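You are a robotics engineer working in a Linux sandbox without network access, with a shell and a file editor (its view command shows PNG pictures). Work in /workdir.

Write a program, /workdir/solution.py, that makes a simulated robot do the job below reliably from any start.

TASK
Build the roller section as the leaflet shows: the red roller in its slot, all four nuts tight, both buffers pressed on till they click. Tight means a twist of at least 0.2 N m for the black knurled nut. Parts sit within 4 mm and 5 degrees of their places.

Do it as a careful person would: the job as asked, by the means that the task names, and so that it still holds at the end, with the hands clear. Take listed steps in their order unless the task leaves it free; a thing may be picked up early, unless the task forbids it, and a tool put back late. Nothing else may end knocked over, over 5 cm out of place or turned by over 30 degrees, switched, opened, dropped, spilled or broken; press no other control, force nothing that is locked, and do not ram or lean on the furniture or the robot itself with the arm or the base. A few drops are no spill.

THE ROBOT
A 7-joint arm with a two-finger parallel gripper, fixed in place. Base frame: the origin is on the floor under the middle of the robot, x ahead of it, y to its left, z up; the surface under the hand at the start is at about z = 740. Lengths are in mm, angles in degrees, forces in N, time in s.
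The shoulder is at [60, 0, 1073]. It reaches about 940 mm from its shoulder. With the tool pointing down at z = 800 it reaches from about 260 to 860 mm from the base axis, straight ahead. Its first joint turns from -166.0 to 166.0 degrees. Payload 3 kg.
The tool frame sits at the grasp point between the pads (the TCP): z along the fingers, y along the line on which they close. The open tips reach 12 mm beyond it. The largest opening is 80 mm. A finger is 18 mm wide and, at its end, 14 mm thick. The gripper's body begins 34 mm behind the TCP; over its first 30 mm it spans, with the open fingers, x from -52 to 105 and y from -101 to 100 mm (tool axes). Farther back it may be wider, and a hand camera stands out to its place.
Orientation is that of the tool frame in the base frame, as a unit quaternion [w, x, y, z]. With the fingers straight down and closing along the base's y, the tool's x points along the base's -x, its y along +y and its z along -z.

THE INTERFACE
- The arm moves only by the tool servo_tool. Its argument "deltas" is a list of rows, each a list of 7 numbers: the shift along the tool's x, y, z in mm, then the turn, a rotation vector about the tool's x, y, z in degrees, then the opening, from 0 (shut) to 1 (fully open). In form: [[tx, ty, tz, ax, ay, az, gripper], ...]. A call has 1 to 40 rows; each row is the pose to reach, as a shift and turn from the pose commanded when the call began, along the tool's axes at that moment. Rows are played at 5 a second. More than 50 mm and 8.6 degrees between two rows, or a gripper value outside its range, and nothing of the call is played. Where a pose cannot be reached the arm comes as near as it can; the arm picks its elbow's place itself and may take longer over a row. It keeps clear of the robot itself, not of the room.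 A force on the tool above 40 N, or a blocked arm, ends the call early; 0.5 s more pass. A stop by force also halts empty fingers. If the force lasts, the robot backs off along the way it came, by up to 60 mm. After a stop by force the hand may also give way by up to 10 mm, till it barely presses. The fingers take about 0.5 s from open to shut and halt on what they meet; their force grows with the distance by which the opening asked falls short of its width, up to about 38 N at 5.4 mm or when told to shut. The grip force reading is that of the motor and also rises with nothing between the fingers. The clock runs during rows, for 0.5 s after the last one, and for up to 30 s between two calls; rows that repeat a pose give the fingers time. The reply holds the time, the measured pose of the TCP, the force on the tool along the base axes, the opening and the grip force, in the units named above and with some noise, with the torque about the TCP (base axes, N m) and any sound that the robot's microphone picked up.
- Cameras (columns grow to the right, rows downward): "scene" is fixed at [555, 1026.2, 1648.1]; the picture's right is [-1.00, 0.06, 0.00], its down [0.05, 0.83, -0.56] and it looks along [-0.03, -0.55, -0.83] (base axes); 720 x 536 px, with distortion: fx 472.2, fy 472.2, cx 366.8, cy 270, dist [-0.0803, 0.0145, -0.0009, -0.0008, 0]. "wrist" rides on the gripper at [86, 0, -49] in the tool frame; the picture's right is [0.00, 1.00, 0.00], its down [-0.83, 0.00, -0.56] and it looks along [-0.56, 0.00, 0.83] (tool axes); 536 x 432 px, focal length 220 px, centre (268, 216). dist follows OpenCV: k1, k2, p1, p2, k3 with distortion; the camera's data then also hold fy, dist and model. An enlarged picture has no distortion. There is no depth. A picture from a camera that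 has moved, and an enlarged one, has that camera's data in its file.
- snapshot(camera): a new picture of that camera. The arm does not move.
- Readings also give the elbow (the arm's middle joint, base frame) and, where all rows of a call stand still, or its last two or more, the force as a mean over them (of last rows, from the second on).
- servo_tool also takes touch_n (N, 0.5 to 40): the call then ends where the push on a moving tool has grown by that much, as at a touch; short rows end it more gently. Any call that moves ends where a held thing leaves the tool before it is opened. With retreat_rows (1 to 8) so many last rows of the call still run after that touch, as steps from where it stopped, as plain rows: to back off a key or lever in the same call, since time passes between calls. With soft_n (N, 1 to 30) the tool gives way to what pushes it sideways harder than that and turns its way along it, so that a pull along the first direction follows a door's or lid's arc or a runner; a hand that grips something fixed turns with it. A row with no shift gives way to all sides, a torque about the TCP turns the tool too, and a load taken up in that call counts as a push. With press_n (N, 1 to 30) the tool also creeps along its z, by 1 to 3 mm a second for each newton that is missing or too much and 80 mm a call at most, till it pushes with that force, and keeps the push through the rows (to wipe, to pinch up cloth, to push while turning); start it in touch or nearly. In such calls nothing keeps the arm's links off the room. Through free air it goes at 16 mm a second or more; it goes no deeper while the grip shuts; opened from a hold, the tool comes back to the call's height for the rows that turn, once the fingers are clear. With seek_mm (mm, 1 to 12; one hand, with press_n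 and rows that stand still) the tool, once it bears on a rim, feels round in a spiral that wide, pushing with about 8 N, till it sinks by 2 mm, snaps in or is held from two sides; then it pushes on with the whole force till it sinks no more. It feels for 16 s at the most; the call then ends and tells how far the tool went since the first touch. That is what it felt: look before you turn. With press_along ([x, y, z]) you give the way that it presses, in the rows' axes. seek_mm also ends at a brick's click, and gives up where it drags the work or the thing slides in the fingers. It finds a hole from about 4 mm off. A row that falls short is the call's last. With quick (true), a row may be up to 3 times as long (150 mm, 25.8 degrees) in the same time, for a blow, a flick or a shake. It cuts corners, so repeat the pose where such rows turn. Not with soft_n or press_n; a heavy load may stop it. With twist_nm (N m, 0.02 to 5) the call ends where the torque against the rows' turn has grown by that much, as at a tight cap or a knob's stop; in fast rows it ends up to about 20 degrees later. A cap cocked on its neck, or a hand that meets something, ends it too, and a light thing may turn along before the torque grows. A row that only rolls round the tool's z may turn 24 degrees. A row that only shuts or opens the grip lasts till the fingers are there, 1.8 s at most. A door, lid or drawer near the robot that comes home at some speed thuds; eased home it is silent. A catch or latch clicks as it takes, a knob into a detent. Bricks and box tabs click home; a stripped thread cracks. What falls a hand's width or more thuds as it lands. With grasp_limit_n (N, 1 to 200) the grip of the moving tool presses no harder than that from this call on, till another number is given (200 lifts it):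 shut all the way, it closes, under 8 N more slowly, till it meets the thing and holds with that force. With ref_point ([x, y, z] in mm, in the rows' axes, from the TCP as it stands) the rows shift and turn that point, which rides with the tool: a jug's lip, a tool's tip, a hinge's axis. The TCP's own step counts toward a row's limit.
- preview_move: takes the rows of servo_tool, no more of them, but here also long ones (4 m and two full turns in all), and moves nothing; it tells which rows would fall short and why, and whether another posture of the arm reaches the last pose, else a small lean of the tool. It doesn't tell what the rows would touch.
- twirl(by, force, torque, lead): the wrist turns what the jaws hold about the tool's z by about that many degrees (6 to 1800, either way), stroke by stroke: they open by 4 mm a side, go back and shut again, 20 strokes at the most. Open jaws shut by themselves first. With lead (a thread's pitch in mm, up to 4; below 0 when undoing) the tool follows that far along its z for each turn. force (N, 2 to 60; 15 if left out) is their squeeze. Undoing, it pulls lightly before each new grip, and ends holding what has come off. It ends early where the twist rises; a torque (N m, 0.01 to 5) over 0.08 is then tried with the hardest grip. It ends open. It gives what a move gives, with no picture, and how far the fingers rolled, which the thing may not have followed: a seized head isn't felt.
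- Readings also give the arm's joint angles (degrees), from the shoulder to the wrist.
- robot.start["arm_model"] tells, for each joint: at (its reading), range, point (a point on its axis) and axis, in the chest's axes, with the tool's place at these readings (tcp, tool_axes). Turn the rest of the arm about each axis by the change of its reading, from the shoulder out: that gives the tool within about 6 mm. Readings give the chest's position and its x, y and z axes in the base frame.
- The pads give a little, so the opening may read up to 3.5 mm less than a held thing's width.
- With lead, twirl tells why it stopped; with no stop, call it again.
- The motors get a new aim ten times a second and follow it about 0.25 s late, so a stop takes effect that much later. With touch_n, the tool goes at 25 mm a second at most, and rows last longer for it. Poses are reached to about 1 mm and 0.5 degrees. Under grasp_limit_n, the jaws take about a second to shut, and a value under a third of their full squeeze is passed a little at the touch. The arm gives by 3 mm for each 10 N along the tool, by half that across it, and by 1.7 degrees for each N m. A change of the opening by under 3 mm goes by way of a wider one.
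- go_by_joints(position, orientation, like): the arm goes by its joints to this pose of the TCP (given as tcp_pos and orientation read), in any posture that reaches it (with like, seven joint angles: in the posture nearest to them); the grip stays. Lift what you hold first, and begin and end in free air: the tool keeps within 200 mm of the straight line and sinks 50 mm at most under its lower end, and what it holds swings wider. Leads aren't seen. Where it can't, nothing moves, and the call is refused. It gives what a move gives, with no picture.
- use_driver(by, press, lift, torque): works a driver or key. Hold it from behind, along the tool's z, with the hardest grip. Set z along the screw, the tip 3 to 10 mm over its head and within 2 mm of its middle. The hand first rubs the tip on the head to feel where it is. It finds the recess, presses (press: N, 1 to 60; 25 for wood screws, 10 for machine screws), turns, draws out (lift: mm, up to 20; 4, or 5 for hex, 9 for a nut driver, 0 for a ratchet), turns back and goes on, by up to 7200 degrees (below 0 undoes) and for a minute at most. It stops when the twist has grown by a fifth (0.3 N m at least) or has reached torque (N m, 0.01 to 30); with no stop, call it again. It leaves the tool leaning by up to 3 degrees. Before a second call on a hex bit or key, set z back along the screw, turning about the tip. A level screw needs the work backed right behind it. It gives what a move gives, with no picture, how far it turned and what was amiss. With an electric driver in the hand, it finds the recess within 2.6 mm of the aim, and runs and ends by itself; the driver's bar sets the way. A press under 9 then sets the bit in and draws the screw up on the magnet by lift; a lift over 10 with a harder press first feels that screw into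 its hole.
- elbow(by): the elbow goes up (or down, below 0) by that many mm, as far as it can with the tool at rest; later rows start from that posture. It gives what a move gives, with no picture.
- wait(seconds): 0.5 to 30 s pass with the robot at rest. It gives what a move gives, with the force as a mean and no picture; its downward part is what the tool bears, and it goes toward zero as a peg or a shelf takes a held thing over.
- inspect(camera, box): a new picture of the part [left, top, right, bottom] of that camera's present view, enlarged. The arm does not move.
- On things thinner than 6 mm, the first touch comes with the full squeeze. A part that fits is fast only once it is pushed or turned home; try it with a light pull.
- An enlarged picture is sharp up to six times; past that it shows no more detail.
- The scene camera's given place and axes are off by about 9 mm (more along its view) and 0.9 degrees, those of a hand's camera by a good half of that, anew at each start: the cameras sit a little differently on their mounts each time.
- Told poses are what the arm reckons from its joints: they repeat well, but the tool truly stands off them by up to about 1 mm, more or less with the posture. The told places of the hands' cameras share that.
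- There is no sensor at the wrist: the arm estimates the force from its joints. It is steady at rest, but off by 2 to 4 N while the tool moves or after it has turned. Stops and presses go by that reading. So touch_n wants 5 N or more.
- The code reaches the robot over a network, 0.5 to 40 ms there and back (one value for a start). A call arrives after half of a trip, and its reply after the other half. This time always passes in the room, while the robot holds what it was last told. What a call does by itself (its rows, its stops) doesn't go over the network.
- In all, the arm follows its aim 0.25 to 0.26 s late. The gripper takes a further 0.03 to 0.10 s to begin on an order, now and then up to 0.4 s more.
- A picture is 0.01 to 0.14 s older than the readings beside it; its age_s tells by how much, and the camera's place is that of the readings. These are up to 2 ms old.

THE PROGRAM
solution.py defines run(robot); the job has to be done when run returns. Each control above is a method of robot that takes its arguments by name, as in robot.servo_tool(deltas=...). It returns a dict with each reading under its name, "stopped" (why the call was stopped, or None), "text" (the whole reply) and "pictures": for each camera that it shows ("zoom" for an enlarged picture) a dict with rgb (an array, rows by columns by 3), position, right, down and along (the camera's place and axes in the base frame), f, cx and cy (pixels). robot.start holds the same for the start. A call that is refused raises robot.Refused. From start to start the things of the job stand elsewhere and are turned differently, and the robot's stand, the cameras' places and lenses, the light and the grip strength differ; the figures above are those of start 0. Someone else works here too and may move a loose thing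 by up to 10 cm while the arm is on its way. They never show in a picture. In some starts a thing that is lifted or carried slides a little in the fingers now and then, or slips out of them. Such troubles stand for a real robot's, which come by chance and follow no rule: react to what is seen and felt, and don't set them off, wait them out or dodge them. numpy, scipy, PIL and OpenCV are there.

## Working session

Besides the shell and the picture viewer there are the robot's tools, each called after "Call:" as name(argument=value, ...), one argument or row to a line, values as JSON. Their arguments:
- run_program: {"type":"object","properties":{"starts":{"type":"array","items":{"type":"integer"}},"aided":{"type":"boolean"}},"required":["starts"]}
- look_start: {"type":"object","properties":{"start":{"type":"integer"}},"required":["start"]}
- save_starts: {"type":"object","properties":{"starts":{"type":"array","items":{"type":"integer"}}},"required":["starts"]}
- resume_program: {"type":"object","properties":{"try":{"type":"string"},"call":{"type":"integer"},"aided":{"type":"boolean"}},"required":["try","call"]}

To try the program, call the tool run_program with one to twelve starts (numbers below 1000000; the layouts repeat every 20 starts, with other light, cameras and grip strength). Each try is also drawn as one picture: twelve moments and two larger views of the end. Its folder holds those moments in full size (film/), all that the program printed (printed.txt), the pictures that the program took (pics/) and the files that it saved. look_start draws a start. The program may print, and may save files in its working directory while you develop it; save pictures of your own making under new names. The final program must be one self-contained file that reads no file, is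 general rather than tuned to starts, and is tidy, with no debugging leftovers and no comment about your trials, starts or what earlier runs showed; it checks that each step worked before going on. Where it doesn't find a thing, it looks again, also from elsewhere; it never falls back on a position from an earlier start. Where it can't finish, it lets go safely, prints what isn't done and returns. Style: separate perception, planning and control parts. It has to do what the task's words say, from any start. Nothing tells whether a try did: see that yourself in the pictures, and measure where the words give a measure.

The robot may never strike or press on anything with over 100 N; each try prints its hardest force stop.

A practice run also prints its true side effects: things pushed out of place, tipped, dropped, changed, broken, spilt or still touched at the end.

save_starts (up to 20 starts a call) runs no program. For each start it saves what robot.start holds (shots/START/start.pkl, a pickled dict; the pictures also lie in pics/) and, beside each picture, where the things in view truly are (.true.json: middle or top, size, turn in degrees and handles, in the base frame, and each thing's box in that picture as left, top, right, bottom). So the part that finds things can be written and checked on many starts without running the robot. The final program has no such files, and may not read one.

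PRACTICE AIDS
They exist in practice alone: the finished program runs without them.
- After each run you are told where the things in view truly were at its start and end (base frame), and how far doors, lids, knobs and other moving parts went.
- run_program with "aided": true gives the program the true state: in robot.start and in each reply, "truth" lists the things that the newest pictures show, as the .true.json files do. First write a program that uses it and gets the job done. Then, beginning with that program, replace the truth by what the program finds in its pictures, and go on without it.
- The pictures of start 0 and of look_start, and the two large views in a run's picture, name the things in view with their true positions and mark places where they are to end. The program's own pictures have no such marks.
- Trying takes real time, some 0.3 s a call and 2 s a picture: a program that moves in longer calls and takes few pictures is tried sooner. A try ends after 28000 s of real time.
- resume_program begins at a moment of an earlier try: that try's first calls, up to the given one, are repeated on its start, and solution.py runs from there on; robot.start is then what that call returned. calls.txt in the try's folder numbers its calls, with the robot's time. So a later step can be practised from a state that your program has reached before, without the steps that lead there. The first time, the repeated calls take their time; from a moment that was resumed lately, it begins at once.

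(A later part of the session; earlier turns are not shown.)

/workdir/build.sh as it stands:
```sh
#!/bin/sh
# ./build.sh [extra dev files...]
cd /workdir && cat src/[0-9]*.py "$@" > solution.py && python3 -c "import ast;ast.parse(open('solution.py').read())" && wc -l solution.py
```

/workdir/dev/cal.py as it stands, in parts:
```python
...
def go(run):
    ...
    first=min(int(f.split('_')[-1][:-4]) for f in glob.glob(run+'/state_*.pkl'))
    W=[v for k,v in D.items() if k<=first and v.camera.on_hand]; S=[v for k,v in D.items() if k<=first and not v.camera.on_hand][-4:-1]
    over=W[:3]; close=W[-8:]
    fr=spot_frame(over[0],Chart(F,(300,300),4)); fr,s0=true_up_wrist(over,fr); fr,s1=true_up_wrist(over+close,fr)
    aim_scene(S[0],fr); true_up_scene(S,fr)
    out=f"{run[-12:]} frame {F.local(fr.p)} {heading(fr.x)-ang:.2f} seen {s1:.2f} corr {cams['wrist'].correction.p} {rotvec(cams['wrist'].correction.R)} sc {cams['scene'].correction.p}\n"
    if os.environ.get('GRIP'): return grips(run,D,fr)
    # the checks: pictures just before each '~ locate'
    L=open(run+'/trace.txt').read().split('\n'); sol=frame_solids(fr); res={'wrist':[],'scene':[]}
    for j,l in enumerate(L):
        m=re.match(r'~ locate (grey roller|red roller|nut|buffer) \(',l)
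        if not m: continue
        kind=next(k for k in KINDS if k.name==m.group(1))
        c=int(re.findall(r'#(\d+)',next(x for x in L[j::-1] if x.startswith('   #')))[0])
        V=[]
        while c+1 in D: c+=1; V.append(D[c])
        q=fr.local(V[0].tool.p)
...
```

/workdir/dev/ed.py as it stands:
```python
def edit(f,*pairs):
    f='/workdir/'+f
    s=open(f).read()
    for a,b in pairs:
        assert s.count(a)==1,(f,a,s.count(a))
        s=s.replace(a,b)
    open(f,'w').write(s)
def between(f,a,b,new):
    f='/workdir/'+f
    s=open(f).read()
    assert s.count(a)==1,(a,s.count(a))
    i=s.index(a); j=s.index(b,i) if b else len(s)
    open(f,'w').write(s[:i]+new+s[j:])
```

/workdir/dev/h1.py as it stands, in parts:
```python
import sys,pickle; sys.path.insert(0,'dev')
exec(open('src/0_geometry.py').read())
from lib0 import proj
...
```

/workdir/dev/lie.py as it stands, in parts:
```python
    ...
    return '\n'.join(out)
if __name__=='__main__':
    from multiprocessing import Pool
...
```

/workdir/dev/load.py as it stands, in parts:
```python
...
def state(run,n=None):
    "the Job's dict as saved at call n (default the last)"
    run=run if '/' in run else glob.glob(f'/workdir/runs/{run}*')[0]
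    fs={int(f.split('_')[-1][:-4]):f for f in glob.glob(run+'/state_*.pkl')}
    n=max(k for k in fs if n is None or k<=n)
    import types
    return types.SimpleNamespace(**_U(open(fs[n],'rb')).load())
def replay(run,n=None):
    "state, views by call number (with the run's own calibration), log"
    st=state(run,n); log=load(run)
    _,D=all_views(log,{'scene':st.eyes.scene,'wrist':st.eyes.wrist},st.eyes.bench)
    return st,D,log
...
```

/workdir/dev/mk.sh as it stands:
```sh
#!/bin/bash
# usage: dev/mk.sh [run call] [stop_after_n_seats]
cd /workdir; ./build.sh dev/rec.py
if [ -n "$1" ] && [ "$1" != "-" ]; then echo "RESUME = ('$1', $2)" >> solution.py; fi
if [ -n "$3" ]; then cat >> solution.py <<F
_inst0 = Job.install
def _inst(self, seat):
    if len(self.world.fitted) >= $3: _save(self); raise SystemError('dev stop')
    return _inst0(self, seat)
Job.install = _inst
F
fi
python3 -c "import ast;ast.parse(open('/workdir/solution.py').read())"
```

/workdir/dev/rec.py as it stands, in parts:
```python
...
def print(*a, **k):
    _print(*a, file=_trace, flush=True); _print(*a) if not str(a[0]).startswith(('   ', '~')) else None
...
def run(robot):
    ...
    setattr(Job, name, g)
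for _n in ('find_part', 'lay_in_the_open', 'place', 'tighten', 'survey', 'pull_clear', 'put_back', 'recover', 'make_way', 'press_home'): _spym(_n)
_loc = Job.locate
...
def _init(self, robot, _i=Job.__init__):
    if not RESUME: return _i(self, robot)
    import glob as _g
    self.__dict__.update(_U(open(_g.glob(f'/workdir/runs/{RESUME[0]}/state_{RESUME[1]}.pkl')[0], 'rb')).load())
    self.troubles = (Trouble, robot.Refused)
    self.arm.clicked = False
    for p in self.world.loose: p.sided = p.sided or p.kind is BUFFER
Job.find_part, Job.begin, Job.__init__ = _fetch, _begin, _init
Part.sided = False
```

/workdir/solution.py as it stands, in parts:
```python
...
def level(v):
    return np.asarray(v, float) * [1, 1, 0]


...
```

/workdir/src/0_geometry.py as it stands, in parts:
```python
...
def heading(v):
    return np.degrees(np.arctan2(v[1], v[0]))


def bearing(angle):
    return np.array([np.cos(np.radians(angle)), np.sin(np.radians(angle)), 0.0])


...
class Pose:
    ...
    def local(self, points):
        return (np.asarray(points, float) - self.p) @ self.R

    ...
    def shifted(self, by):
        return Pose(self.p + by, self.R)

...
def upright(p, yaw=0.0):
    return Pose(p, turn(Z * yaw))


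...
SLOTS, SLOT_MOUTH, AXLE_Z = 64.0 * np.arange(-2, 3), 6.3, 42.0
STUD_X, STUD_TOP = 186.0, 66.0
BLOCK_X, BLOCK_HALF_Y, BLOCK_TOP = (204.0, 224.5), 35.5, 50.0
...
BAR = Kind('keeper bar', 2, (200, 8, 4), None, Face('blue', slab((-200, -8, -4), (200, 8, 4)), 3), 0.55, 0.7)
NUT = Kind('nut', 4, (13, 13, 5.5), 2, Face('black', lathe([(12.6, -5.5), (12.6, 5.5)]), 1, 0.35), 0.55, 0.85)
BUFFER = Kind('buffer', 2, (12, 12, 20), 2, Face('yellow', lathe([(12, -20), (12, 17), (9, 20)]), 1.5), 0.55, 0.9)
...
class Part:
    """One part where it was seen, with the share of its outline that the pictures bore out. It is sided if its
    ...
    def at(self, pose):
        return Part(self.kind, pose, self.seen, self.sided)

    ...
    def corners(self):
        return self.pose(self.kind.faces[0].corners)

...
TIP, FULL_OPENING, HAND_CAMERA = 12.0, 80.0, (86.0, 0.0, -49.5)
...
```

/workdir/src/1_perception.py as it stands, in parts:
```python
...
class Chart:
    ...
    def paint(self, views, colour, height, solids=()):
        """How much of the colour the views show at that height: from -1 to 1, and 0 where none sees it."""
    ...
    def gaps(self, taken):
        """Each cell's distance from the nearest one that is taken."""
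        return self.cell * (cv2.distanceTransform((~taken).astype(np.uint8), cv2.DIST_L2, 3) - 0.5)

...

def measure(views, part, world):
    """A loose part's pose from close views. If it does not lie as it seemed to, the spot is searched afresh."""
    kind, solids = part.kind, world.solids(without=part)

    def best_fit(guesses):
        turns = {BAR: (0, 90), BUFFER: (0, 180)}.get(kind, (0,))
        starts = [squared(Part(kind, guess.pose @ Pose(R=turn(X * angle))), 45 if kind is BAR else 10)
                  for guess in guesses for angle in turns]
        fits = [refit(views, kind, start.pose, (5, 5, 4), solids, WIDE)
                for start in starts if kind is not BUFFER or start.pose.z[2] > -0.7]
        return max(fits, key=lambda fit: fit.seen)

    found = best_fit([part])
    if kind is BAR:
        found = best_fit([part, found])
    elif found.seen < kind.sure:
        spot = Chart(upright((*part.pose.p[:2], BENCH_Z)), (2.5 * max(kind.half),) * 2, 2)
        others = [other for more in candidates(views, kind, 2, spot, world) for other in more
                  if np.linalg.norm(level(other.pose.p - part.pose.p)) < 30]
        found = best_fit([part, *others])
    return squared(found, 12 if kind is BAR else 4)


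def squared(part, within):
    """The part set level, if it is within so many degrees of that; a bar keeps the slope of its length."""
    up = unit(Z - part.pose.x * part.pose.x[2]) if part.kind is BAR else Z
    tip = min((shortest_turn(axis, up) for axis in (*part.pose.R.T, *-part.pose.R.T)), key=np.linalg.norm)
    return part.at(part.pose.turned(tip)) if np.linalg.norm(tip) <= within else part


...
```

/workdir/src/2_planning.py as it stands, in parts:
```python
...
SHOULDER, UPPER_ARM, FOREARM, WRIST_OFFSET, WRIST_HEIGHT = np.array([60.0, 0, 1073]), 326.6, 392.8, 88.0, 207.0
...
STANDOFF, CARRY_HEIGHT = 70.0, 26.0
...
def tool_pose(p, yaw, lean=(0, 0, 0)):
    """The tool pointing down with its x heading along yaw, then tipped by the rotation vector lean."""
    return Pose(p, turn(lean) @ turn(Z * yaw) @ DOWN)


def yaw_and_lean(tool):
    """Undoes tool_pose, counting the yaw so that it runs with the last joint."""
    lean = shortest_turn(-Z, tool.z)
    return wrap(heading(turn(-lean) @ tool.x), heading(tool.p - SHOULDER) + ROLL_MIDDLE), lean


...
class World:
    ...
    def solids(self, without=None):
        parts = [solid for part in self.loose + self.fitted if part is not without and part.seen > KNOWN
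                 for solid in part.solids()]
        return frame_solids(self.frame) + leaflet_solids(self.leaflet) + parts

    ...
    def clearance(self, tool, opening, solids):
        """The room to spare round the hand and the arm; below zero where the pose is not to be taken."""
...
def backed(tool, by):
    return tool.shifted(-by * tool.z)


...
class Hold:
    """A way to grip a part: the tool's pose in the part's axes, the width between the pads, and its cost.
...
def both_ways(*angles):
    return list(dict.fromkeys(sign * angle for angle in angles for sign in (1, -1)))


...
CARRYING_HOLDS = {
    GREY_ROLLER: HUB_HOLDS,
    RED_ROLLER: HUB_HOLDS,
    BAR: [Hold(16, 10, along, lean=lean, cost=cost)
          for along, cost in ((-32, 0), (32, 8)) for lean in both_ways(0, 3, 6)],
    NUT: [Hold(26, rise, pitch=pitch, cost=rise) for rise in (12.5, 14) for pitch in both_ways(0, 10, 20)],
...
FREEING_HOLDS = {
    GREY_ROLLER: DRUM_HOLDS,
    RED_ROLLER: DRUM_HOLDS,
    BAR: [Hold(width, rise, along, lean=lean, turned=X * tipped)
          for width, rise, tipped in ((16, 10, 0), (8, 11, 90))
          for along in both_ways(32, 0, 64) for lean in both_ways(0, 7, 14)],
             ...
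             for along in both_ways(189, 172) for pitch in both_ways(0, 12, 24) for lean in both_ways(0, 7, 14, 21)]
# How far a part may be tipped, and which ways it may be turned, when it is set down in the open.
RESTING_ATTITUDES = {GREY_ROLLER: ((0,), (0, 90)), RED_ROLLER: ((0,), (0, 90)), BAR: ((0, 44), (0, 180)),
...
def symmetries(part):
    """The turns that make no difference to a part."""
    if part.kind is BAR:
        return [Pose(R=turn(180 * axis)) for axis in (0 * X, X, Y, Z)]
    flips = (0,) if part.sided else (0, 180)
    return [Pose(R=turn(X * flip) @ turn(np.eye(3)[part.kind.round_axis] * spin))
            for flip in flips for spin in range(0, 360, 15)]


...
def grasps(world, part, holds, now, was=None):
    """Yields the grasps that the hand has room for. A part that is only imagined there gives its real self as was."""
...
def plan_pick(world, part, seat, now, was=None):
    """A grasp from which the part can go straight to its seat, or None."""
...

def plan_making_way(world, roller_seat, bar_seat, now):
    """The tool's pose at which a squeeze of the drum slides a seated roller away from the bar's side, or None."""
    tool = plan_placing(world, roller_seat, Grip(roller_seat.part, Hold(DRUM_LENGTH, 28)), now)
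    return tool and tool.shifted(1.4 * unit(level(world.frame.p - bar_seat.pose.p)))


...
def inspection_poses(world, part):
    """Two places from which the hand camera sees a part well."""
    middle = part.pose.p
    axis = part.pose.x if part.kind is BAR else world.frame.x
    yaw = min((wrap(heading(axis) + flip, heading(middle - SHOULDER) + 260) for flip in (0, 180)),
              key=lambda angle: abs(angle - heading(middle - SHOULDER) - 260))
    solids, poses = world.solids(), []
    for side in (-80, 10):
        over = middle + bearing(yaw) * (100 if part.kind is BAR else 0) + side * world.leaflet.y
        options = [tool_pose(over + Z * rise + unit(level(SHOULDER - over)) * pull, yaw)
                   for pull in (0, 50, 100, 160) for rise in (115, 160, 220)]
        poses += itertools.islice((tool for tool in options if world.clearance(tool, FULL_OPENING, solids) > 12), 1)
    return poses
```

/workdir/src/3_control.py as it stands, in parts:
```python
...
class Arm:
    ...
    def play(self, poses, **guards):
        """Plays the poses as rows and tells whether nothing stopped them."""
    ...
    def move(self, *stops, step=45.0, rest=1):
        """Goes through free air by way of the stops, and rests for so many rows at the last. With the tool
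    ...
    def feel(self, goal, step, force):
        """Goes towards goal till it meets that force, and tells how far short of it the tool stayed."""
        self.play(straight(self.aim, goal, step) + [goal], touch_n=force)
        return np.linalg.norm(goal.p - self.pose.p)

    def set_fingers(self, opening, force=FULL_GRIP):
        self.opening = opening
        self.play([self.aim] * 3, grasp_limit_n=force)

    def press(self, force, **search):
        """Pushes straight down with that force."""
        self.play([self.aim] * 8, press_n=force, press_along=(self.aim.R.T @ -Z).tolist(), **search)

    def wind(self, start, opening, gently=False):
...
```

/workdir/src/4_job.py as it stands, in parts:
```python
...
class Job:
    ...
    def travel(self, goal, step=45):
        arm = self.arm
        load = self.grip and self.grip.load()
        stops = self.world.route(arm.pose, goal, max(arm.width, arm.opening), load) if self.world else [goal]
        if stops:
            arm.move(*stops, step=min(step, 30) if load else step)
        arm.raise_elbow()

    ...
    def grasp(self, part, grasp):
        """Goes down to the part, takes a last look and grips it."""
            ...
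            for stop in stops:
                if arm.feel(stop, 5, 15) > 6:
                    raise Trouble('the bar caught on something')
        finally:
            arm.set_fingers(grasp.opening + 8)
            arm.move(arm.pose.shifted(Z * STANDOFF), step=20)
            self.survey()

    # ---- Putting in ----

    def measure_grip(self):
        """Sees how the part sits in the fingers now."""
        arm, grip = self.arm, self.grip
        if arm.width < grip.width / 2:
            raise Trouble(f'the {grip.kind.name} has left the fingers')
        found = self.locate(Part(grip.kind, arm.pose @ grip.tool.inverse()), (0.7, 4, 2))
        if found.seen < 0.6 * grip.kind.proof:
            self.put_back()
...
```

View /tmp/a.png

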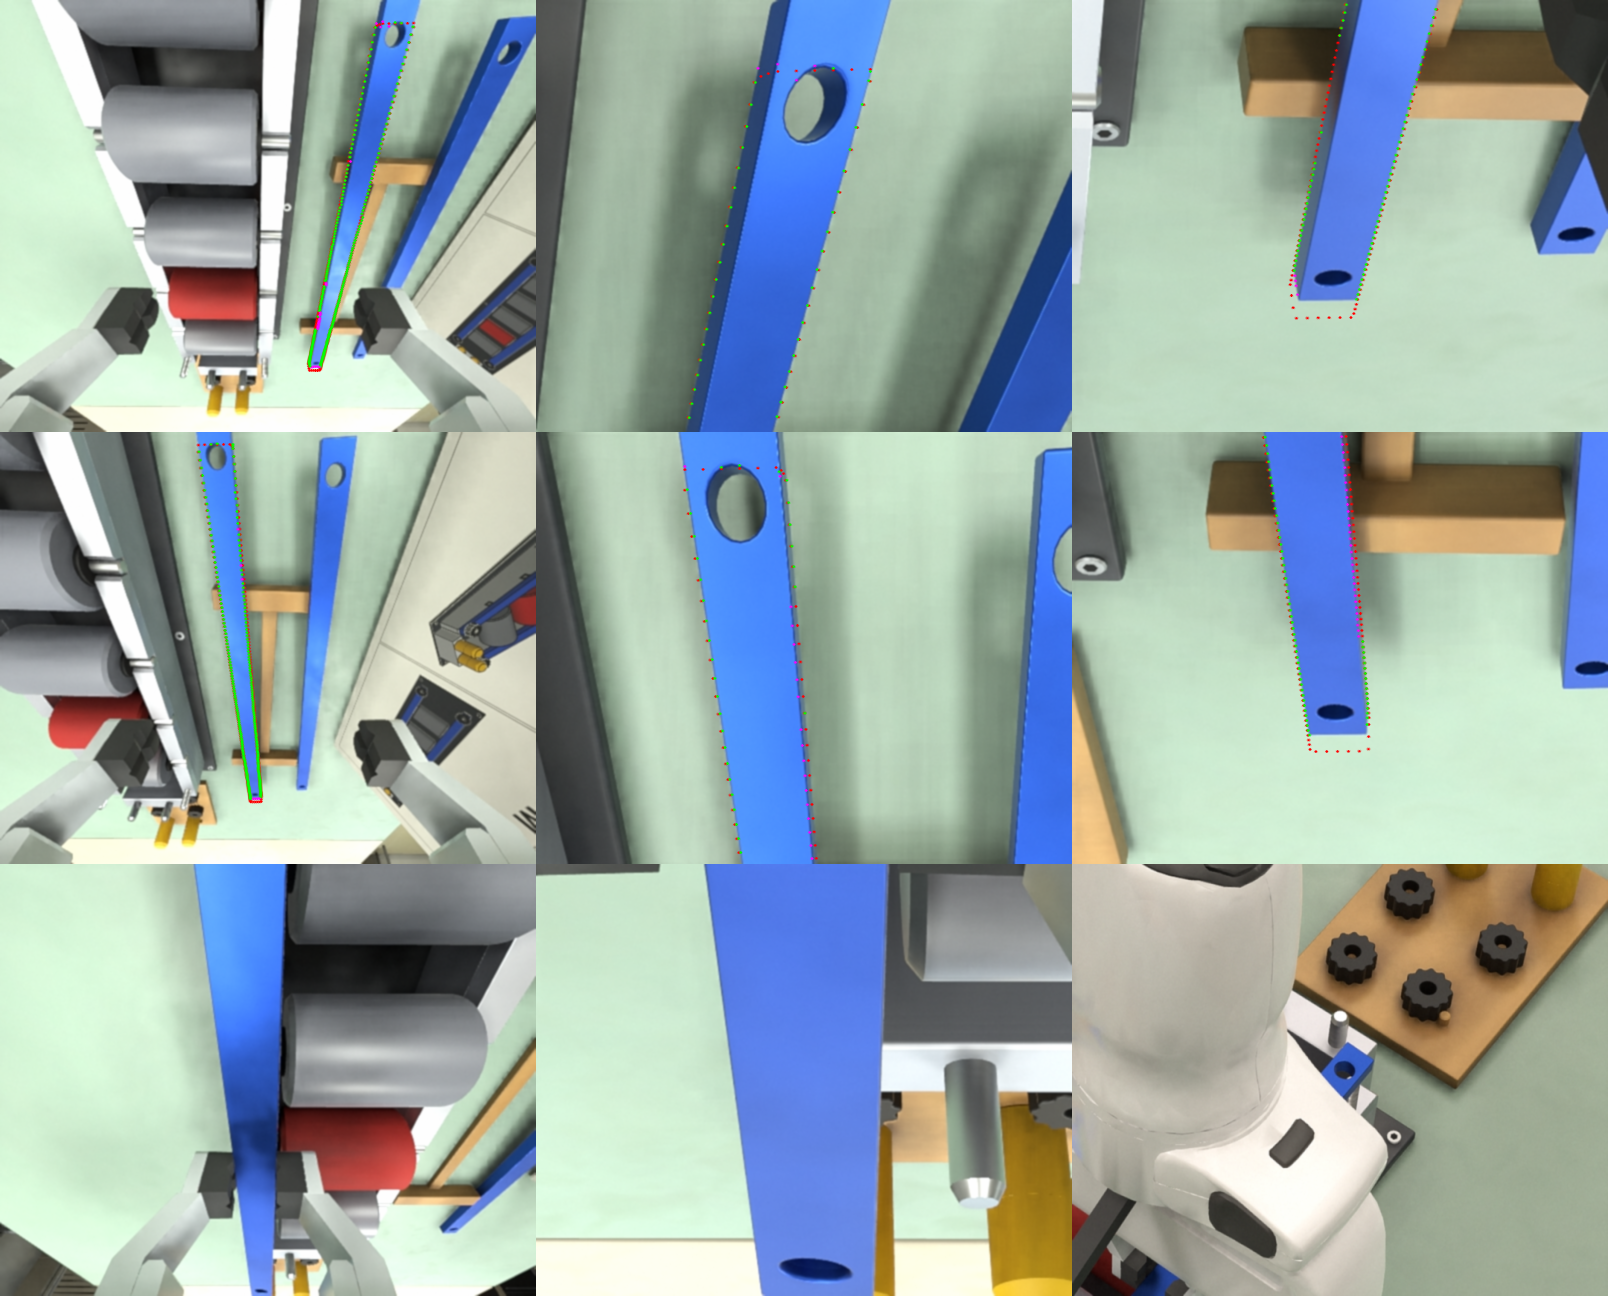

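```bash
cd /workdir/dev && python3 - <<'E'
from ed import *
edit('src/1_perception.py',("""        found = best_fit([part, found])
""","""        found = best_fit([part, *[found.at(found.pose.shifted(by * found.pose.x)) for by in (0, HOLE_RIM, -HOLE_RIM)]])
"""),
("""def measure(views, part, world):
    \"\"\"A loose part's pose from close views. If it does not lie as it seemed to, the spot is searched afresh.\"\"\"
""","""def measure(views, part, world):
    \"\"\"A loose part's pose from close views. If it does not lie as it seemed to, the spot is searched afresh.
    A bar is also tried shifted lengthwise, since the rim of a hole can pass for its end.\"\"\"
"""))
edit('src/0_geometry.py',("STUD_X, STUD_TOP = 186.0, 66.0","STUD_X, STUD_TOP, HOLE_RIM = 186.0, 66.0, 9.0"))
edit('src/2_planning.py',("bearing(yaw) * (100 if part.kind is BAR else 0)","bearing(yaw) * (118 if part.kind is BAR else 0)"))
E
cat > m5.py <<'E'
from load import *
import re,sys
def go(run):
    out=[]
    tr=open(run+'/trace.txt').read()
    for m in re.finditer(r'~ state (\d+)\n~ == find_part bar \d.*\n((?:   #.*\n)+)~ measure keeper bar \[(.*?)\].*seen ([\d.]+)',tr):
        n=int(m[1]); old=np.array(m[3].split(),float)
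        st,D,log=replay(run,n); w=st.world
        last=int(re.findall(r'#(\d+)',m[2])[-1])
        ks=[k for k in D if n<k<=last+3]
        part=min((p for p in w.loose if p.kind is BAR),key=lambda p:np.linalg.norm(p.pose.p-old))
        f=measure([D[k] for k in ks],part,w)
        out.append(f'{run[-12:]} {n} {len(ks)} d={f.pose.R.T@(f.pose.p-old)} seen {m[4]} -> {f.seen:.2f}')
    return out
if __name__=='__main__':
    from multiprocessing import Pool
    with Pool(2) as p:
        for o in p.imap(go,sorted(glob.glob('/workdir/runs/042*')+glob.glob('/workdir/runs/046*'))): print('\n'.join(o))
E
time python3 m5.py
```

```text
046_start124 169 6 d=[-0.01  0.   -0.43] seen 1.00 -> 1.00
046_start124 226 6 d=[ 0.01  0.01 -0.42] seen 0.98 -> 0.98
046_start124 250 6 d=[-0.    0.    0.06] seen 0.99 -> 0.99
046_start125 145 6 d=[-0.01 -0.01 -0.39] seen 0.99 -> 0.99
046_start125 197 6 d=[0.   0.01 0.02] seen 0.97 -> 0.97
046_start125 221 6 d=[ 0.    0.   -0.08] seen 1.00 -> 1.00
046_start126 146 6 d=[ 0.01  0.   -0.04] seen 0.97 -> 0.97
046_start126 198 6 d=[-0.    0.01 -0.11] seen 0.96 -> 0.96
046_start126 222 6 d=[ 0.02 -0.01  0.06] seen 0.99 -> 0.99
046_start126 248 6 d=[ 0.    0.   -0.07] seen 0.91 -> 0.91
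046_start127 146 6 d=[0.01 0.01 0.08] seen 0.96 -> 0.96
046_start127 203 6 d=[ 0. -0.  0.] seen 1.00 -> 1.00
046_start127 227 6 d=[-0.   -0.01 -0.1 ] seen 1.00 -> 1.00
046_start128 171 6 d=[-0.01  0.01 -0.06] seen 0.97 -> 0.97
046_start128 223 6 d=[-0.01  0.01 -0.04] seen 0.97 -> 0.97
046_start128 254 6 d=[ 0. -0. -0.] seen 0.93 -> 0.93
046_start130 147 6 d=[ 0.01 -0.01 -0.53] seen 0.97 -> 0.97
046_start130 204 6 d=[-0.01  0.    0.01] seen 0.97 -> 0.97
046_start130 229 6 d=[ 0.01  0.   -0.01] seen 0.99 -> 0.99
046_start131 149 6 d=[0.02 0.   0.39] seen 0.97 -> 0.97
046_start131 206 6 d=[ 0.01  0.01 -0.1 ] seen 0.95 -> 0.95
046_start131 237 6 d=[-0.   -0.01  0.05] seen 0.92 -> 0.92
046_start132 147 6 d=[0.01 0.01 0.05] seen 0.98 -> 0.98
046_start132 199 6 d=[ 0.   -0.   -0.03] seen 0.98 -> 0.98
046_start132 223 6 d=[ 0.    0.   -0.02] seen 1.00 -> 1.00
046_start133 168 6 d=[-0.    0.01  0.03] seen 0.98 -> 0.98
046_start133 220 6 d=[ 0.    0.03 -0.01] seen 1.00 -> 1.00
046_start133 248 6 d=[-0.01 -0.    0.03] seen 1.00 -> 1.00
046_start135 145 6 d=[-10.     0.05  -0.45] seen 0.88 -> 0.95
046_start135 293 6 d=[ 0.01 -0.    0.01] seen 0.97 -> 0.97
046_start135 324 6 d=[0.01 0.01 0.04] seen 0.93 -> 0.93
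046_start136 147 6 d=[0.01 0.   0.09] seen 0.99 -> 0.99
046_start136 204 6 d=[ 0.    0.05 -0.  ] seen 0.98 -> 0.98
046_start136 233 6 d=[ 0.    0.   -0.02] seen 1.00 -> 1.00
046_start138 187 6 d=[0.   0.01 0.01] seen 0.96 -> 0.96
046_start138 249 6 d=[-0.    0.01  0.08] seen 0.98 -> 0.98
046_start138 273 6 d=[-0.   -0.01  0.05] seen 0.99 -> 0.99
real	1m1.854s
user	1m49.244s
sys	0m4.350s
```

```bash
cd /workdir/dev && python3 - <<'E'
from ed import *
between('src/1_perception.py','class Wood:','def open_spots','''class Wood:
    """Where the racks, the rest and the tray are. The thin lath that runs along the rest is lower than they."""

    TOPS = (12.0, 4.5)

    def __init__(self, views, chart, solids):
        wooden = chart.paint(views, 'wood', self.TOPS[0], solids) >= 0.2
        _, patches = cv2.connectedComponents(wooden.astype(np.uint8))
        wooden &= np.bincount(patches.ravel())[patches] >= 12
        broad = cv2.morphologyEx(wooden.astype(np.uint8), cv2.MORPH_OPEN, np.ones((1, 7))) > 0
        self.chart, self.gaps = chart, np.dstack([chart.gaps(broad), chart.gaps(wooden)])

    def distance(self, points):
        q = self.chart.pose.local(points)
        cells = np.clip(np.round((q[:, :2] + self.chart.half) / self.chart.cell), 0, np.array(self.chart.shape) - 1)
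        return np.maximum(self.gaps[tuple(cells.astype(int).T)], q[:, 2:] - self.TOPS).min(axis=1)


''')
E
cat > nutmap2.py <<'E'
"offline: where can a flat nut be picked"
import sys
from load import *
def world_of(run,call):
    st=state(run,call); w=st.world; seats=st.seats
    if w.wood.gaps.ndim==2:
        wooden=w.wood.gaps<=0; broad=cv2.morphologyEx(wooden.astype(np.uint8), cv2.MORPH_OPEN, np.ones((1, 7))) > 0
        w.wood.gaps=np.dstack([w.wood.chart.gaps(broad),w.wood.gaps])
    return st,w
def go(a):
    run,call,y,xs=a
    st,w=world_of(run,call); seats=st.seats
    w.fitted=[s.part for s in seats[:9]]; w.loose=[p for p in w.loose if p.kind is BUFFER]
    y=y*np.sign(w.frame.local(w.leaflet.p)[1])
    now=tool_pose(w.frame((0,0,200)),heading(w.frame.p-SHOULDER)+270); row=''
    for x in xs:
        p=w.frame((x,y,5.5)); part=Part(NUT,upright(p,heading(w.frame.x)),1.0)
        if w.gaps(part.corners()+Z*1,w.solids()).min()<0: row+=' '; continue
        if w.wood.distance(part.corners()+Z*5).min()<0: row+='W'; continue
        if w.wood.distance(part.corners()).min()<0: part.pose=part.pose.shifted(Z*2.5); lath=True
        else: lath=False
        c='.' if next(grasps(w,part,CARRYING_HOLDS[NUT],now),None) else 'f' if next(grasps(w,part,FREEING_HOLDS[NUT],now),None) else 'X'
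        if c=='X' and 'plan_sliding' in G and plan_sliding(w,part,seats[9],now): c='s'
        row+={'.':',','X':'Y'}.get(c,c) if lath else c
    return row
if __name__=='__main__':
    from multiprocessing import Pool
    ys=range(80,200,15); xs=range(-300,301,15)
    with Pool(2) as p:
        cols=[p.map(go,[(r,c,y,xs) for y in ys]) for r,c in (('046_start138',606),('046_start127',420))]
    for k,y in enumerate(ys): print('%4d'%y,' | '.join(c[k] for c in cols))
E
time python3 nutmap2.py
```

```text
  80 .................WW.............WW....... | .................WW.............WW.......
  95 ................XWWWX..........WWWf...... | ................XWWWX..........WWWf......
 110 WWWWWWWWWW......XWWWX.........XWWWf...... | WWWWWWWWWW......XWWWX.........XWWWf......
 125 WWWWWWWWWWX.....XWWWf,,,,,,,,,fWWWf...... | WWWWWWWWWWX.....XWWWf,,,,,,,,,,WWWf......
 140 WWWWWWWWWWX.....XWWWY,,,,,,,,,YWWW....... | WWWWWWWWWWX.....XWWWf,,,,,,,,,fWWW.......
 155 WWWWWWWWWWXX....XWWWX.........XWWW....... | WWWWWWWWWWYX....XWWWX.........XWWWX......
 170 WWWWWWWWWWXf....XWWW...........WWW....... | WWWWWWWWWWX......WWW...........WWWX......
 185 WWWWWWWWWW.......WW.............WW....... | WWWWWWWWWW.......WW.............WW.......
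real	2m55.520s
user	5m17.839s
sys	0m0.126s
```

```bash
cd /workdir/dev && python3 - <<'E'
from ed import *
edit('src/2_planning.py',("""# How far a part may be tipped, and which""","""SLIDING_HOLDS = [Hold(0, NUT.half[2] + TIP + 9 * np.sin(np.radians(abs(pitch))), pitch=pitch)
                 for pitch in both_ways(0, 15)]
# How far a part may be tipped, and which"""),
("""def plan_making_way(""",'''def plan_sliding(world, nut, seat, now):
    """For a nut in a corner where no finger fits beside it: the tool's pose with the shut fingers on its top, and
    the shift that slides it to where it can be gripped. None if there is no such way."""
    solids = world.solids(without=nut)
    touches = [grasp.tool for grasp in itertools.islice(grasps(world, nut, SLIDING_HOLDS, now), 6)]

    def scraping(shift):
        path = np.vstack([nut.corners() + Z * 2 + share * shift for share in (0.25, 0.5, 0.75, 1)])
        return np.sum(np.minimum(world.gaps(path, solids), world.wood.distance(path)) < 0)

    shifts = [world.frame.R @ bearing(angle) * distance for distance in (24, 40) for angle in range(0, 360, 45)]
    for shift in sorted(shifts, key=scraping)[:8]:
        tool = next((tool for tool in touches if world.clearance(tool.shifted(shift), 0, solids) > 0), None)
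        if tool and plan_pick(world, squared(nut.at(nut.pose.shifted(shift)), 45), seat, now, nut):
            return tool, shift
    return None


def plan_making_way('''))
edit('src/3_control.py',('''    def press(self, force, **search):
        """Pushes straight down with that force."""
        self.play([self.aim] * 8, press_n=force, press_along=(self.aim.R.T @ -Z).tolist(), **search)
''','''    def press(self, force, shift=0 * X, **search):
        """Pushes straight down with that force, and moves by the shift meanwhile."""
        poses = [self.aim.shifted(share * shift) for share in np.linspace(0, 1, 8)]
        self.play(poses, press_n=force, press_along=(self.aim.R.T @ -Z).tolist(), **search)
'''))
edit('src/4_job.py',('''        if part.kind is BAR:
            ways.append((plan_pull, self.pull_clear))
''','''        ways += {BAR: [(plan_pull, self.pull_clear)], NUT: [(plan_sliding, self.slide_out)]}.get(part.kind, [])
'''),
('''    # ---- Putting in ----
''','''    def slide_out(self, nut, plan):
        """Puts the shut fingers on a nut and slides it out of its corner."""
        arm, (tool, shift) = self.arm, plan
        self.travel(backed(tool, STANDOFF))
        arm.set_fingers(0)
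        if arm.feel(backed(tool, 10), 20, 10) < 3 and arm.feel(backed(tool, -4), 2, 6) < 7:
            arm.press(6, shift)
            nut.pose = nut.pose.shifted(shift)
        arm.move(backed(arm.pose, STANDOFF), step=20)

    # ---- Putting in ----
'''))
s=open('/workdir/dev/rec.py').read()
s=s.replace("'pull_clear', ","'pull_clear', 'slide_out', ")
s=s.replace("    self.arm.clicked = False\n","""    self.arm.clicked = False
    w = self.world
    if w.wood.gaps.ndim == 2:
        broad = cv2.morphologyEx((w.wood.gaps <= 0).astype(np.uint8), cv2.MORPH_OPEN, np.ones((1, 7))) > 0
        w.wood.gaps = np.dstack([w.wood.chart.gaps(broad), w.wood.gaps])
""")
open('/workdir/dev/rec.py','w').write(s)
E
python3 - <<'E'
import sys; sys.path.insert(0,'/workdir/dev')
from nutmap2 import *
import time
st,w=world_of('046_start138',600)
nut=[p for p in w.loose if p.kind is NUT][0]; nut.pose=upright((376.29,464.72,747.08),135)
seat=st.seats[10]
for f in (plan_pick,plan_freeing,plan_sliding):
    t=time.time(); r=f(w,nut,seat,st.arm.pose); print(f.__name__,r,time.time()-t)
print(r[0].p,yaw_and_lean(r[0]),w.frame.R.T@r[1])
E
cd /workdir; dev/mk.sh 046_start138 600
```

```text
plan_pick None 1.9959697723388672
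plan_freeing (<Grasp object at 0x7fd1e89f56a0>, <Seat object at 0x7fd1e88e4130>) 5.727340459823608
plan_sliding (<Pose object at 0x7fd1e88d0d70>, array([ 17.  , -16.94,  -0.02])) 0.7381701469421387
[376.29 464.72 764.58] (np.float64(240.0), array([ 0., -0.,  0.])) [-24.   0.  -0.]
2023 solution.py
```

```bash
cd /workdir; dev/mk.sh 046_start138 600 11; echo "plan_freeing = lambda *a: None" >> solution.py
```

```text
2023 solution.py
```

Call:
resume_program(
  try="046_start138",
  call=600,
)

```text
start 138: the program ran to its end; ended at 1236 s after 99 calls; force stops 1, the hardest at 40 N; side effects: none; picture: runs/047_start138/film.png
truly, at the start (base frame, mm): grey drum roller middle [695.0, 90.0, 770.0], turned 135.0 degrees; grey drum roller middle [599.0, 186.0, 770.0], turned 135.0 degrees; grey drum roller middle [827.0, 170.0, 770.0], turned 135.0 degrees; red brake roller middle [647.0, 138.0, 770.0], turned 135.0 degrees; grey drum roller middle [779.0, 218.0, 770.0], turned 135.0 degrees; blue keeper bar middle [400.0, 431.0, 758.0], turned 134.0 degrees; blue keeper bar middle [357.0, 383.0, 752.0], turned 138.0 degrees; black knurled nut middle [377.0, 653.0, 753.0], turned 132.0 degrees; black knurled nut middle [345.0, 685.0, 753.0], turned 129.0 degrees; yellow end buffer middle [289.0, 745.0, 768.0], turned 134.0 degrees; black knurled nut middle [340.0, 629.0, 753.0], turned 135.0 degrees; black knurled nut middle [301.0, 668.0, 753.0], turned 135.0 degrees; yellow end buffer middle [260.0, 692.0, 768.0], turned 142.0 degrees; leaflet middle [351.0, 201.0, 873.0], turned 135.0 degrees
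truly, at the end (base frame, mm): grey drum roller middle [650.0, 348.0, 782.0], turned 135.0 degrees; grey drum roller middle [605.0, 394.0, 782.0], turned 135.0 degrees; grey drum roller middle [560.0, 439.0, 782.0], turned 135.0 degrees; red brake roller middle [514.0, 484.0, 782.0], turned 135.0 degrees; grey drum roller middle [469.0, 530.0, 782.0], turned 135.0 degrees; blue keeper bar middle [591.0, 471.0, 790.0], turned 135.0 degrees; blue keeper bar middle [526.0, 406.0, 790.0], turned 135.0 degrees; black knurled nut middle [722.0, 339.0, 800.0], turned 108.0 degrees; black knurled nut middle [459.0, 602.0, 800.0], turned 108.0 degrees; yellow end buffer middle [289.0, 745.0, 768.0], turned 134.0 degrees; black knurled nut middle [395.0, 538.0, 800.0], turned 128.0 degrees; black knurled nut middle [658.0, 275.0, 800.0], turned 111.0 degrees; yellow end buffer middle [260.0, 692.0, 768.0], turned 142.0 degrees; leaflet middle [351.0, 201.0, 873.0], turned 135.0 degrees
Traceback (most recent call last):
  File "solution.py", line 1947, in run
    try: _run(REC)
         ~~~~^^^^^
  File "solution.py", line 1913, in run
    job.build()
    ~~~~~~~~~^^
  File "solution.py", line 1888, in build
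    self.install(seat)
    ~~~~~~~~~~~~^^^^^^
  File "solution.py", line 2027, in _inst
    if len(self.world.fitted) >= 11: _save(self); raise SystemError('dev stop')
                                                  ^^^^^^^^^^^^^^^^^^^^^^^^^^^^^
SystemError: dev stop

real time 138.44641709327698
```

```bash
cd /workdir; head -50 runs/047_start138/trace.txt | cut -c1-330; grep -n "stopped" runs/047_start138/trace.txt | cut -c1-400
```

```text
~ state 600
~ == find_part nut 4 real 0
   #1 servo n=12  p=[433.7, 523.8, 861.4] F=[0.8, -0.4, 1.6] M=0.0 w=79.7 q3=-5 q7=-83 t=1058.8 
   #3 servo n=6  p=[367.8, 459.2, 861.6] F=[1.5, 1.2, 1.2] M=-0.04 w=79.7 q3=-5 q7=-80 t=1060.6 
~ measure nut [376.21 464.85 746.59] x[-0.71  0.71  0.  ] z[ 0. -0.  1.] seen 0.99 (0.0s)
~ plan_pick None (2.0s)
~ == slide_out  real 9
   #5 servo n=14  p=[376.1, 464.8, 834.3] F=[0.5, 0.5, 2.2] M=-0.22 w=79.7 q3=-16 q7=-13 t=1066.9 
   #6 servo n=3 {'grasp_limit_n': 200} p=[376.1, 464.8, 834.3] F=[-0.1, 0.1, 1.8] M=-0.2 w=0.0 q3=-16 q7=-13 t=1068.4 ['mean force: [0.01, 0.22, 1.92]']
   #7 servo n=7 {'touch_n': 10} p=[375.9, 464.6, 774.3] F=[0.1, -0.5, 1.6] M=0.11 w=0.0 q3=-13 q7=-16 t=1071.6 
   #8 servo n=11 {'touch_n': 6} p=[376.8, 465.3, 763.7] F=[0.2, 1.0, 0.0] M=0.01 w=0.0 q3=-13 q7=-16 t=1074.3 ["stopped in row 11: the force on the tool changed by as much as was asked; the commanded pose now lies on the row's line, as far along as the tool got"]
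   #9 servo n=8 {'press_n': 6, 'press_along': [-0.0044617078370607485, -0.0002717385874788454, 0.9999900096107546]} p=[385.6, 457.3, 763.8] F=[-0.1, 1.7, -1.2] M=0.01 w=0.0 q3=-12 q7=-18 t=1076.1 ['stops so far: 1, the hardest at 40 N', 'stopped in row 7: the force on the tool passed its limit at 40 N (the readings are from afte
   #10 servo n=7  p=[385.8, 457.2, 833.4] F=[-0.7, 0.1, -1.3] M=0.08 w=0.0 q3=-16 q7=-14 t=1078.0 ['stops so far: 1, the hardest at 40 N']
~ state 610
~ == find_part nut 4 real 17
   #11 servo n=14  p=[449.9, 505.4, 861.9] F=[-1.2, -0.3, -2.9] M=0.01 w=80.0 q3=-3 q7=-84 t=1081.6 ['stops so far: 1, the hardest at 40 N']
   #13 servo n=7  p=[386.3, 441.6, 861.9] F=[1.0, 0.7, -2.7] M=0.03 w=80.0 q3=-2 q7=-82 t=1083.7 ['stops so far: 1, the hardest at 40 N']
~ measure nut [384.88 458.66 745.53] x[-0.71  0.71 -0.  ] z[-0.  0.  1.] seen 1.00 (0.0s)
~ plan_pick tool [384.88 458.66 758.03] yaw/lean (np.float64(225.10487059199335), array([-0., -0.,  0.])) open 33.0 w 26 (0.2s)
   #15 servo n=16  p=[385.3, 458.5, 828.4] F=[-1.0, -0.6, -1.2] M=-0.03 w=80.0 q3=-16 q7=-0 t=1088.0 ['stops so far: 1, the hardest at 40 N']
   #16 servo n=6 {'touch_n': 10} p=[385.3, 458.9, 781.7] F=[1.5, 0.9, 0.9] M=0.05 w=32.6 q3=-14 q7=-2 t=1090.6 ['stops so far: 1, the hardest at 40 N']
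~ last look [ 0.3  -0.07  0.39]
   #18 servo n=9 {'touch_n': 7} p=[385.2, 458.8, 758.2] F=[-1.4, 1.3, 0.9] M=0.06 w=32.6 q3=-12 q7=-2 t=1093.0 ['stops so far: 1, the hardest at 40 N']
   #19 servo n=3 {'grasp_limit_n': 200} p=[385.2, 458.8, 758.1] F=[-1.6, 0.7, 1.8] M=0.04 w=24.6 q3=-12 q7=-2 t=1094.4 ['mean force: [-1.46, 0.96, 1.55]', 'stops so far: 1, the hardest at 40 N']
   #20 servo n=6  p=[385.1, 459.0, 782.7] F=[0.6, 1.0, -1.9] M=-0.08 w=24.6 q3=-13 q7=-1 t=1096.1 ['stops so far: 1, the hardest at 40 N']
~ == place nut 4 real 27
   #21 servo n=16  p=[394.5, 538.8, 844.2] F=[-0.7, 0.8, -1.3] M=-0.2 w=24.6 q3=-15 q7=4 t=1101.8 ['stops so far: 1, the hardest at 40 N']
   #22 servo n=5 {'touch_n': 10} p=[394.0, 538.9, 832.3] F=[0.5, -0.7, 2.4] M=0.19 w=24.6 q3=-15 q7=4 t=1103.4 ['stops so far: 1, the hardest at 40 N']
   #23 servo n=3  p=[394.0, 539.0, 832.3] F=[1.0, -1.3, 2.0] M=0.15 w=24.6 q3=-15 q7=5 t=1104.5 ['mean force: [1.26, -1.62, 2.1]', 'stops so far: 1, the hardest at 40 N']
~ == measure_grip  real 34
~ measure_grip (array([-0.15,  0.34, 11.84]), array([-0.17, -0.38, -0.09]), 'part', array([393.88, 539.2 , 820.27]))
   #25 servo n=3  p=[394.0, 538.9, 831.4] F=[0.4, -1.1, 2.6] M=0.12 w=24.6 q3=-15 q7=5 t=1105.7 ['mean force: [0.54, -0.92, 2.34]', 'stops so far: 1, the hardest at 40 N']
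   #26 servo n=11 {'touch_n': 6} p=[394.5, 538.6, 820.4] F=[1.5, 1.3, -1.7] M=0.07 w=24.6 q3=-15 q7=4 t=1108.3 ['stops so far: 1, the hardest at 40 N', "stopped in row 10: the force on the tool changed by as much as was asked; the commanded pose now lies on the row's line, as far along as the tool got"]
   #27 servo n=3 {'grasp_limit_n': 200} p=[394.4, 538.7, 820.4] F=[-0.4, 0.0, -1.5] M=0.04 w=34.6 q3=-15 q7=4 t=1109.7 ['mean force: [-0.23, 0.22, -1.61]', 'stops so far: 1, the hardest at 40 N']
   #28 servo n=10  p=[394.0, 538.4, 880.4] F=[0.5, -0.4, -3.2] M=-0.1 w=34.6 q3=-16 q7=6 t=1112.2 ['stops so far: 1, the hardest at 40 N']
~ == tighten nut 4 real 39
   #29 servo n=25  p=[393.8, 538.8, 863.8] F=[0.7, 0.6, -2.7] M=0.2 w=34.6 q3=12 q7=-144 t=1118.0 ['stops so far: 1, the hardest at 40 N']
~ locate nut (array([ 0.1 , -0.11,  3.03]), array([-0.27,  1.41,  0.  ]), np.float64(1.0))
   #31 servo n=7  p=[394.0, 538.9, 832.7] F=[1.2, 0.4, -2.0] M=0.22 w=31.7 q3=12 q7=-143 t=1120.0 ['mean force: [1.42, 0.25, -1.98]', 'stops so far: 1, the hardest at 40 N']
   #32 servo n=8 {'touch_n': 7} p=[394.1, 538.8, 818.8] F=[-0.7, -0.1, -0.5] M=-0.08 w=31.7 q3=11 q7=-143 t=1122.1 ['stops so far: 1, the hardest at 40 N']
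   #33 servo n=3 {'grasp_limit_n': 30} p=[394.3, 538.5, 818.9] F=[-0.7, -0.8, -0.8] M=-0.09 w=25.6 q3=11 q7=-143 t=1123.2 ['mean force: [-0.93, -0.63, -0.88]', 'stops so far: 1, the hardest at 40 N']
   #34 servo n=7 {'twist_nm': 1.0} p=[394.6, 539.1, 818.0] F=[3.6, 1.1, 2.1] M=-0.16 w=25.6 q3=-20 q7=4 t=1125.2 ['stops so far: 1, the hardest at 40 N']
   #35 servo n=9  p=[394.6, 538.6, 818.4] F=[0.8, 0.3, 0.2] M=-0.08 w=31.4 q3=11 q7=-144 t=1127.7 ['stops so far: 1, the hardest at 40 N']
   #36 servo n=3 {'grasp_limit_n': 30} p=[394.6, 538.7, 818.7] F=[1.7, -0.8, 0.2] M=-0.03 w=25.0 q3=11 q7=-143 t=1128.8 ['mean force: [1.92, -0.9, 0.13]', 'stops so far: 1, the hardest at 40 N']
   #37 servo n=7 {'twist_nm': 1.0} p=[394.7, 539.0, 818.1] F=[-1.3, 0.3, 1.5] M=-0.01 w=25.0 q3=-21 q7=4 t=1131.5 ['stops so far: 1, the hardest at 40 N']
   #38 servo n=9  p=[394.4, 539.3, 819.2] F=[-0.7, 0.1, 0.1] M=0.05 w=32.0 q3=11 q7=-143 t=1134.8 ['stops so far: 1, the hardest at 40 N']
   #39 servo n=3 {'grasp_limit_n': 30} p=[394.7, 538.8, 818.7] F=[2.4, -1.5, 1.7] M=0.04 w=25.3 q3=11 q7=-143 t=1135.9 ['mean force: [2.39, -1.43, 2.0]', 'stops so far: 1, the hardest at 40 N']
   #40 servo n=7 {'twist_nm': 1.0} p=[394.5, 538.8, 817.8] F=[-0.4, -2.6, 1.9] M=-0.04 w=25.3 q3=-21 q7=4 t=1137.8 ['stops so far: 1, the hardest at 40 N']
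   #41 servo n=9  p=[393.5, 539.0, 817.9] F=[-0.1, 0.0, -1.5] M=-0.06 w=32.3 q3=11 q7=-144 t=1140.4 ['stops so far: 1, the hardest at 40 N']
   #42 servo n=3 {'grasp_limit_n': 30} p=[394.2, 538.6, 817.9] F=[0.4, -1.0, 2.0] M=-0.07 w=25.0 q3=11 q7=-143 t=1141.5 ['mean force: [0.05, -0.82, 1.87]', 'stops so far: 1, the hardest at 40 N']
11:   #8 servo n=11 {'touch_n': 6} p=[376.8, 465.3, 763.7] F=[0.2, 1.0, 0.0] M=0.01 w=0.0 q3=-13 q7=-16 t=1074.3 ["stopped in row 11: the force on the tool changed by as much as was asked; the commanded pose now lies on the row's line, as far along as the tool got"]
12:   #9 servo n=8 {'press_n': 6, 'press_along': [-0.0044617078370607485, -0.0002717385874788454, 0.9999900096107546]} p=[385.6, 457.3, 763.8] F=[-0.1, 1.7, -1.2] M=0.01 w=0.0 q3=-12 q7=-18 t=1076.1 ['stops so far: 1, the hardest at 40 N', 'stopped in row 7: the force on the tool passed its limit at 40 N (the readings are from after the stop); the commanded pose is now the measured one']
33:   #26 servo n=11 {'touch_n': 6} p=[394.5, 538.6, 820.4] F=[1.5, 1.3, -1.7] M=0.07 w=24.6 q3=-15 q7=4 t=1108.3 ['stops so far: 1, the hardest at 40 N', "stopped in row 10: the force on the tool changed by as much as was asked; the commanded pose now lies on the row's line, as far along as the tool got"]
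```

```bash
cd /workdir/dev && python3 - <<'E'
from ed import *
edit('src/3_control.py',('''    def press(self, force, shift=0 * X, **search):
        """Pushes straight down with that force, and moves by the shift meanwhile."""
        poses = [self.aim.shifted(share * shift) for share in np.linspace(0, 1, 8)]
        self.play(poses, press_n=force, press_along=(self.aim.R.T @ -Z).tolist(), **search)
''','''    def press(self, force, **search):
        """Pushes straight down with that force."""
        self.play([self.aim] * 8, press_n=force, press_along=(self.aim.R.T @ -Z).tolist(), **search)
'''))
edit('src/4_job.py',('''            arm.press(6, shift)
            nut.pose = nut.pose.shifted(shift)
''','''            touch = arm.pose
            arm.feel(touch.shifted(-1.2 * Z), 1, 15)
            arm.feel(touch.shifted(shift - 1.2 * Z), 2, 15)
            nut.pose = nut.pose.shifted(level(arm.pose.p - touch.p))
'''))
E
cd /workdir; dev/mk.sh 046_start138 600 11; echo "plan_freeing = lambda *a: None
Job.tighten = lambda s, seat: 1/0" >> solution.py
```

```text
2024 solution.py
```

Call:
resume_program(
  try="046_start138",
  call=600,
)

```text
start 138: the program ran to its end; ended at 1122 s after 30 calls; force stops 0; side effects: none; picture: runs/048_start138/film.png
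truly, at the start (base frame, mm): grey drum roller middle [695.0, 90.0, 770.0], turned 135.0 degrees; grey drum roller middle [599.0, 186.0, 770.0], turned 135.0 degrees; grey drum roller middle [827.0, 170.0, 770.0], turned 135.0 degrees; red brake roller middle [647.0, 138.0, 770.0], turned 135.0 degrees; grey drum roller middle [779.0, 218.0, 770.0], turned 135.0 degrees; blue keeper bar middle [400.0, 431.0, 758.0], turned 134.0 degrees; blue keeper bar middle [357.0, 383.0, 752.0], turned 138.0 degrees; black knurled nut middle [377.0, 653.0, 753.0], turned 132.0 degrees; black knurled nut middle [345.0, 685.0, 753.0], turned 129.0 degrees; yellow end buffer middle [289.0, 745.0, 768.0], turned 134.0 degrees; black knurled nut middle [340.0, 629.0, 753.0], turned 135.0 degrees; black knurled nut middle [301.0, 668.0, 753.0], turned 135.0 degrees; yellow end buffer middle [260.0, 692.0, 768.0], turned 142.0 degrees; leaflet middle [351.0, 201.0, 873.0], turned 135.0 degrees
truly, at the end (base frame, mm): grey drum roller middle [650.0, 348.0, 782.0], turned 135.0 degrees; grey drum roller middle [605.0, 394.0, 782.0], turned 135.0 degrees; grey drum roller middle [560.0, 439.0, 782.0], turned 135.0 degrees; red brake roller middle [514.0, 484.0, 782.0], turned 135.0 degrees; grey drum roller middle [469.0, 530.0, 782.0], turned 135.0 degrees; blue keeper bar middle [591.0, 471.0, 790.0], turned 135.0 degrees; blue keeper bar middle [526.0, 406.0, 790.0], turned 135.0 degrees; black knurled nut middle [722.0, 339.0, 800.0], turned 108.0 degrees; black knurled nut middle [459.0, 602.0, 800.0], turned 108.0 degrees; yellow end buffer middle [289.0, 745.0, 768.0], turned 134.0 degrees; black knurled nut middle [395.0, 538.0, 807.0], turned 151.0 degrees; black knurled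 nut middle [658.0, 275.0, 800.0], turned 111.0 degrees; yellow end buffer middle [260.0, 692.0, 768.0], turned 142.0 degrees; leaflet middle [351.0, 201.0, 873.0], turned 135.0 degrees
Traceback (most recent call last):
  File "solution.py", line 1948, in run
    try: _run(REC)
         ~~~~^^^^^
  File "solution.py", line 1914, in run
    job.build()
    ~~~~~~~~~^^
  File "solution.py", line 1889, in build
    self.install(seat)
    ~~~~~~~~~~~~^^^^^^
  File "solution.py", line 2029, in _inst
    return _inst0(self, seat)
  File "solution.py", line 1857, in install
    self.tighten(seat)
    ~~~~~~~~~~~~^^^^^^
  File "solution.py", line 2032, in <lambda>
    Job.tighten = lambda s, seat: 1/0
                                  ~^~
ZeroDivisionError: division by zero

real time 74.57653450965881
```

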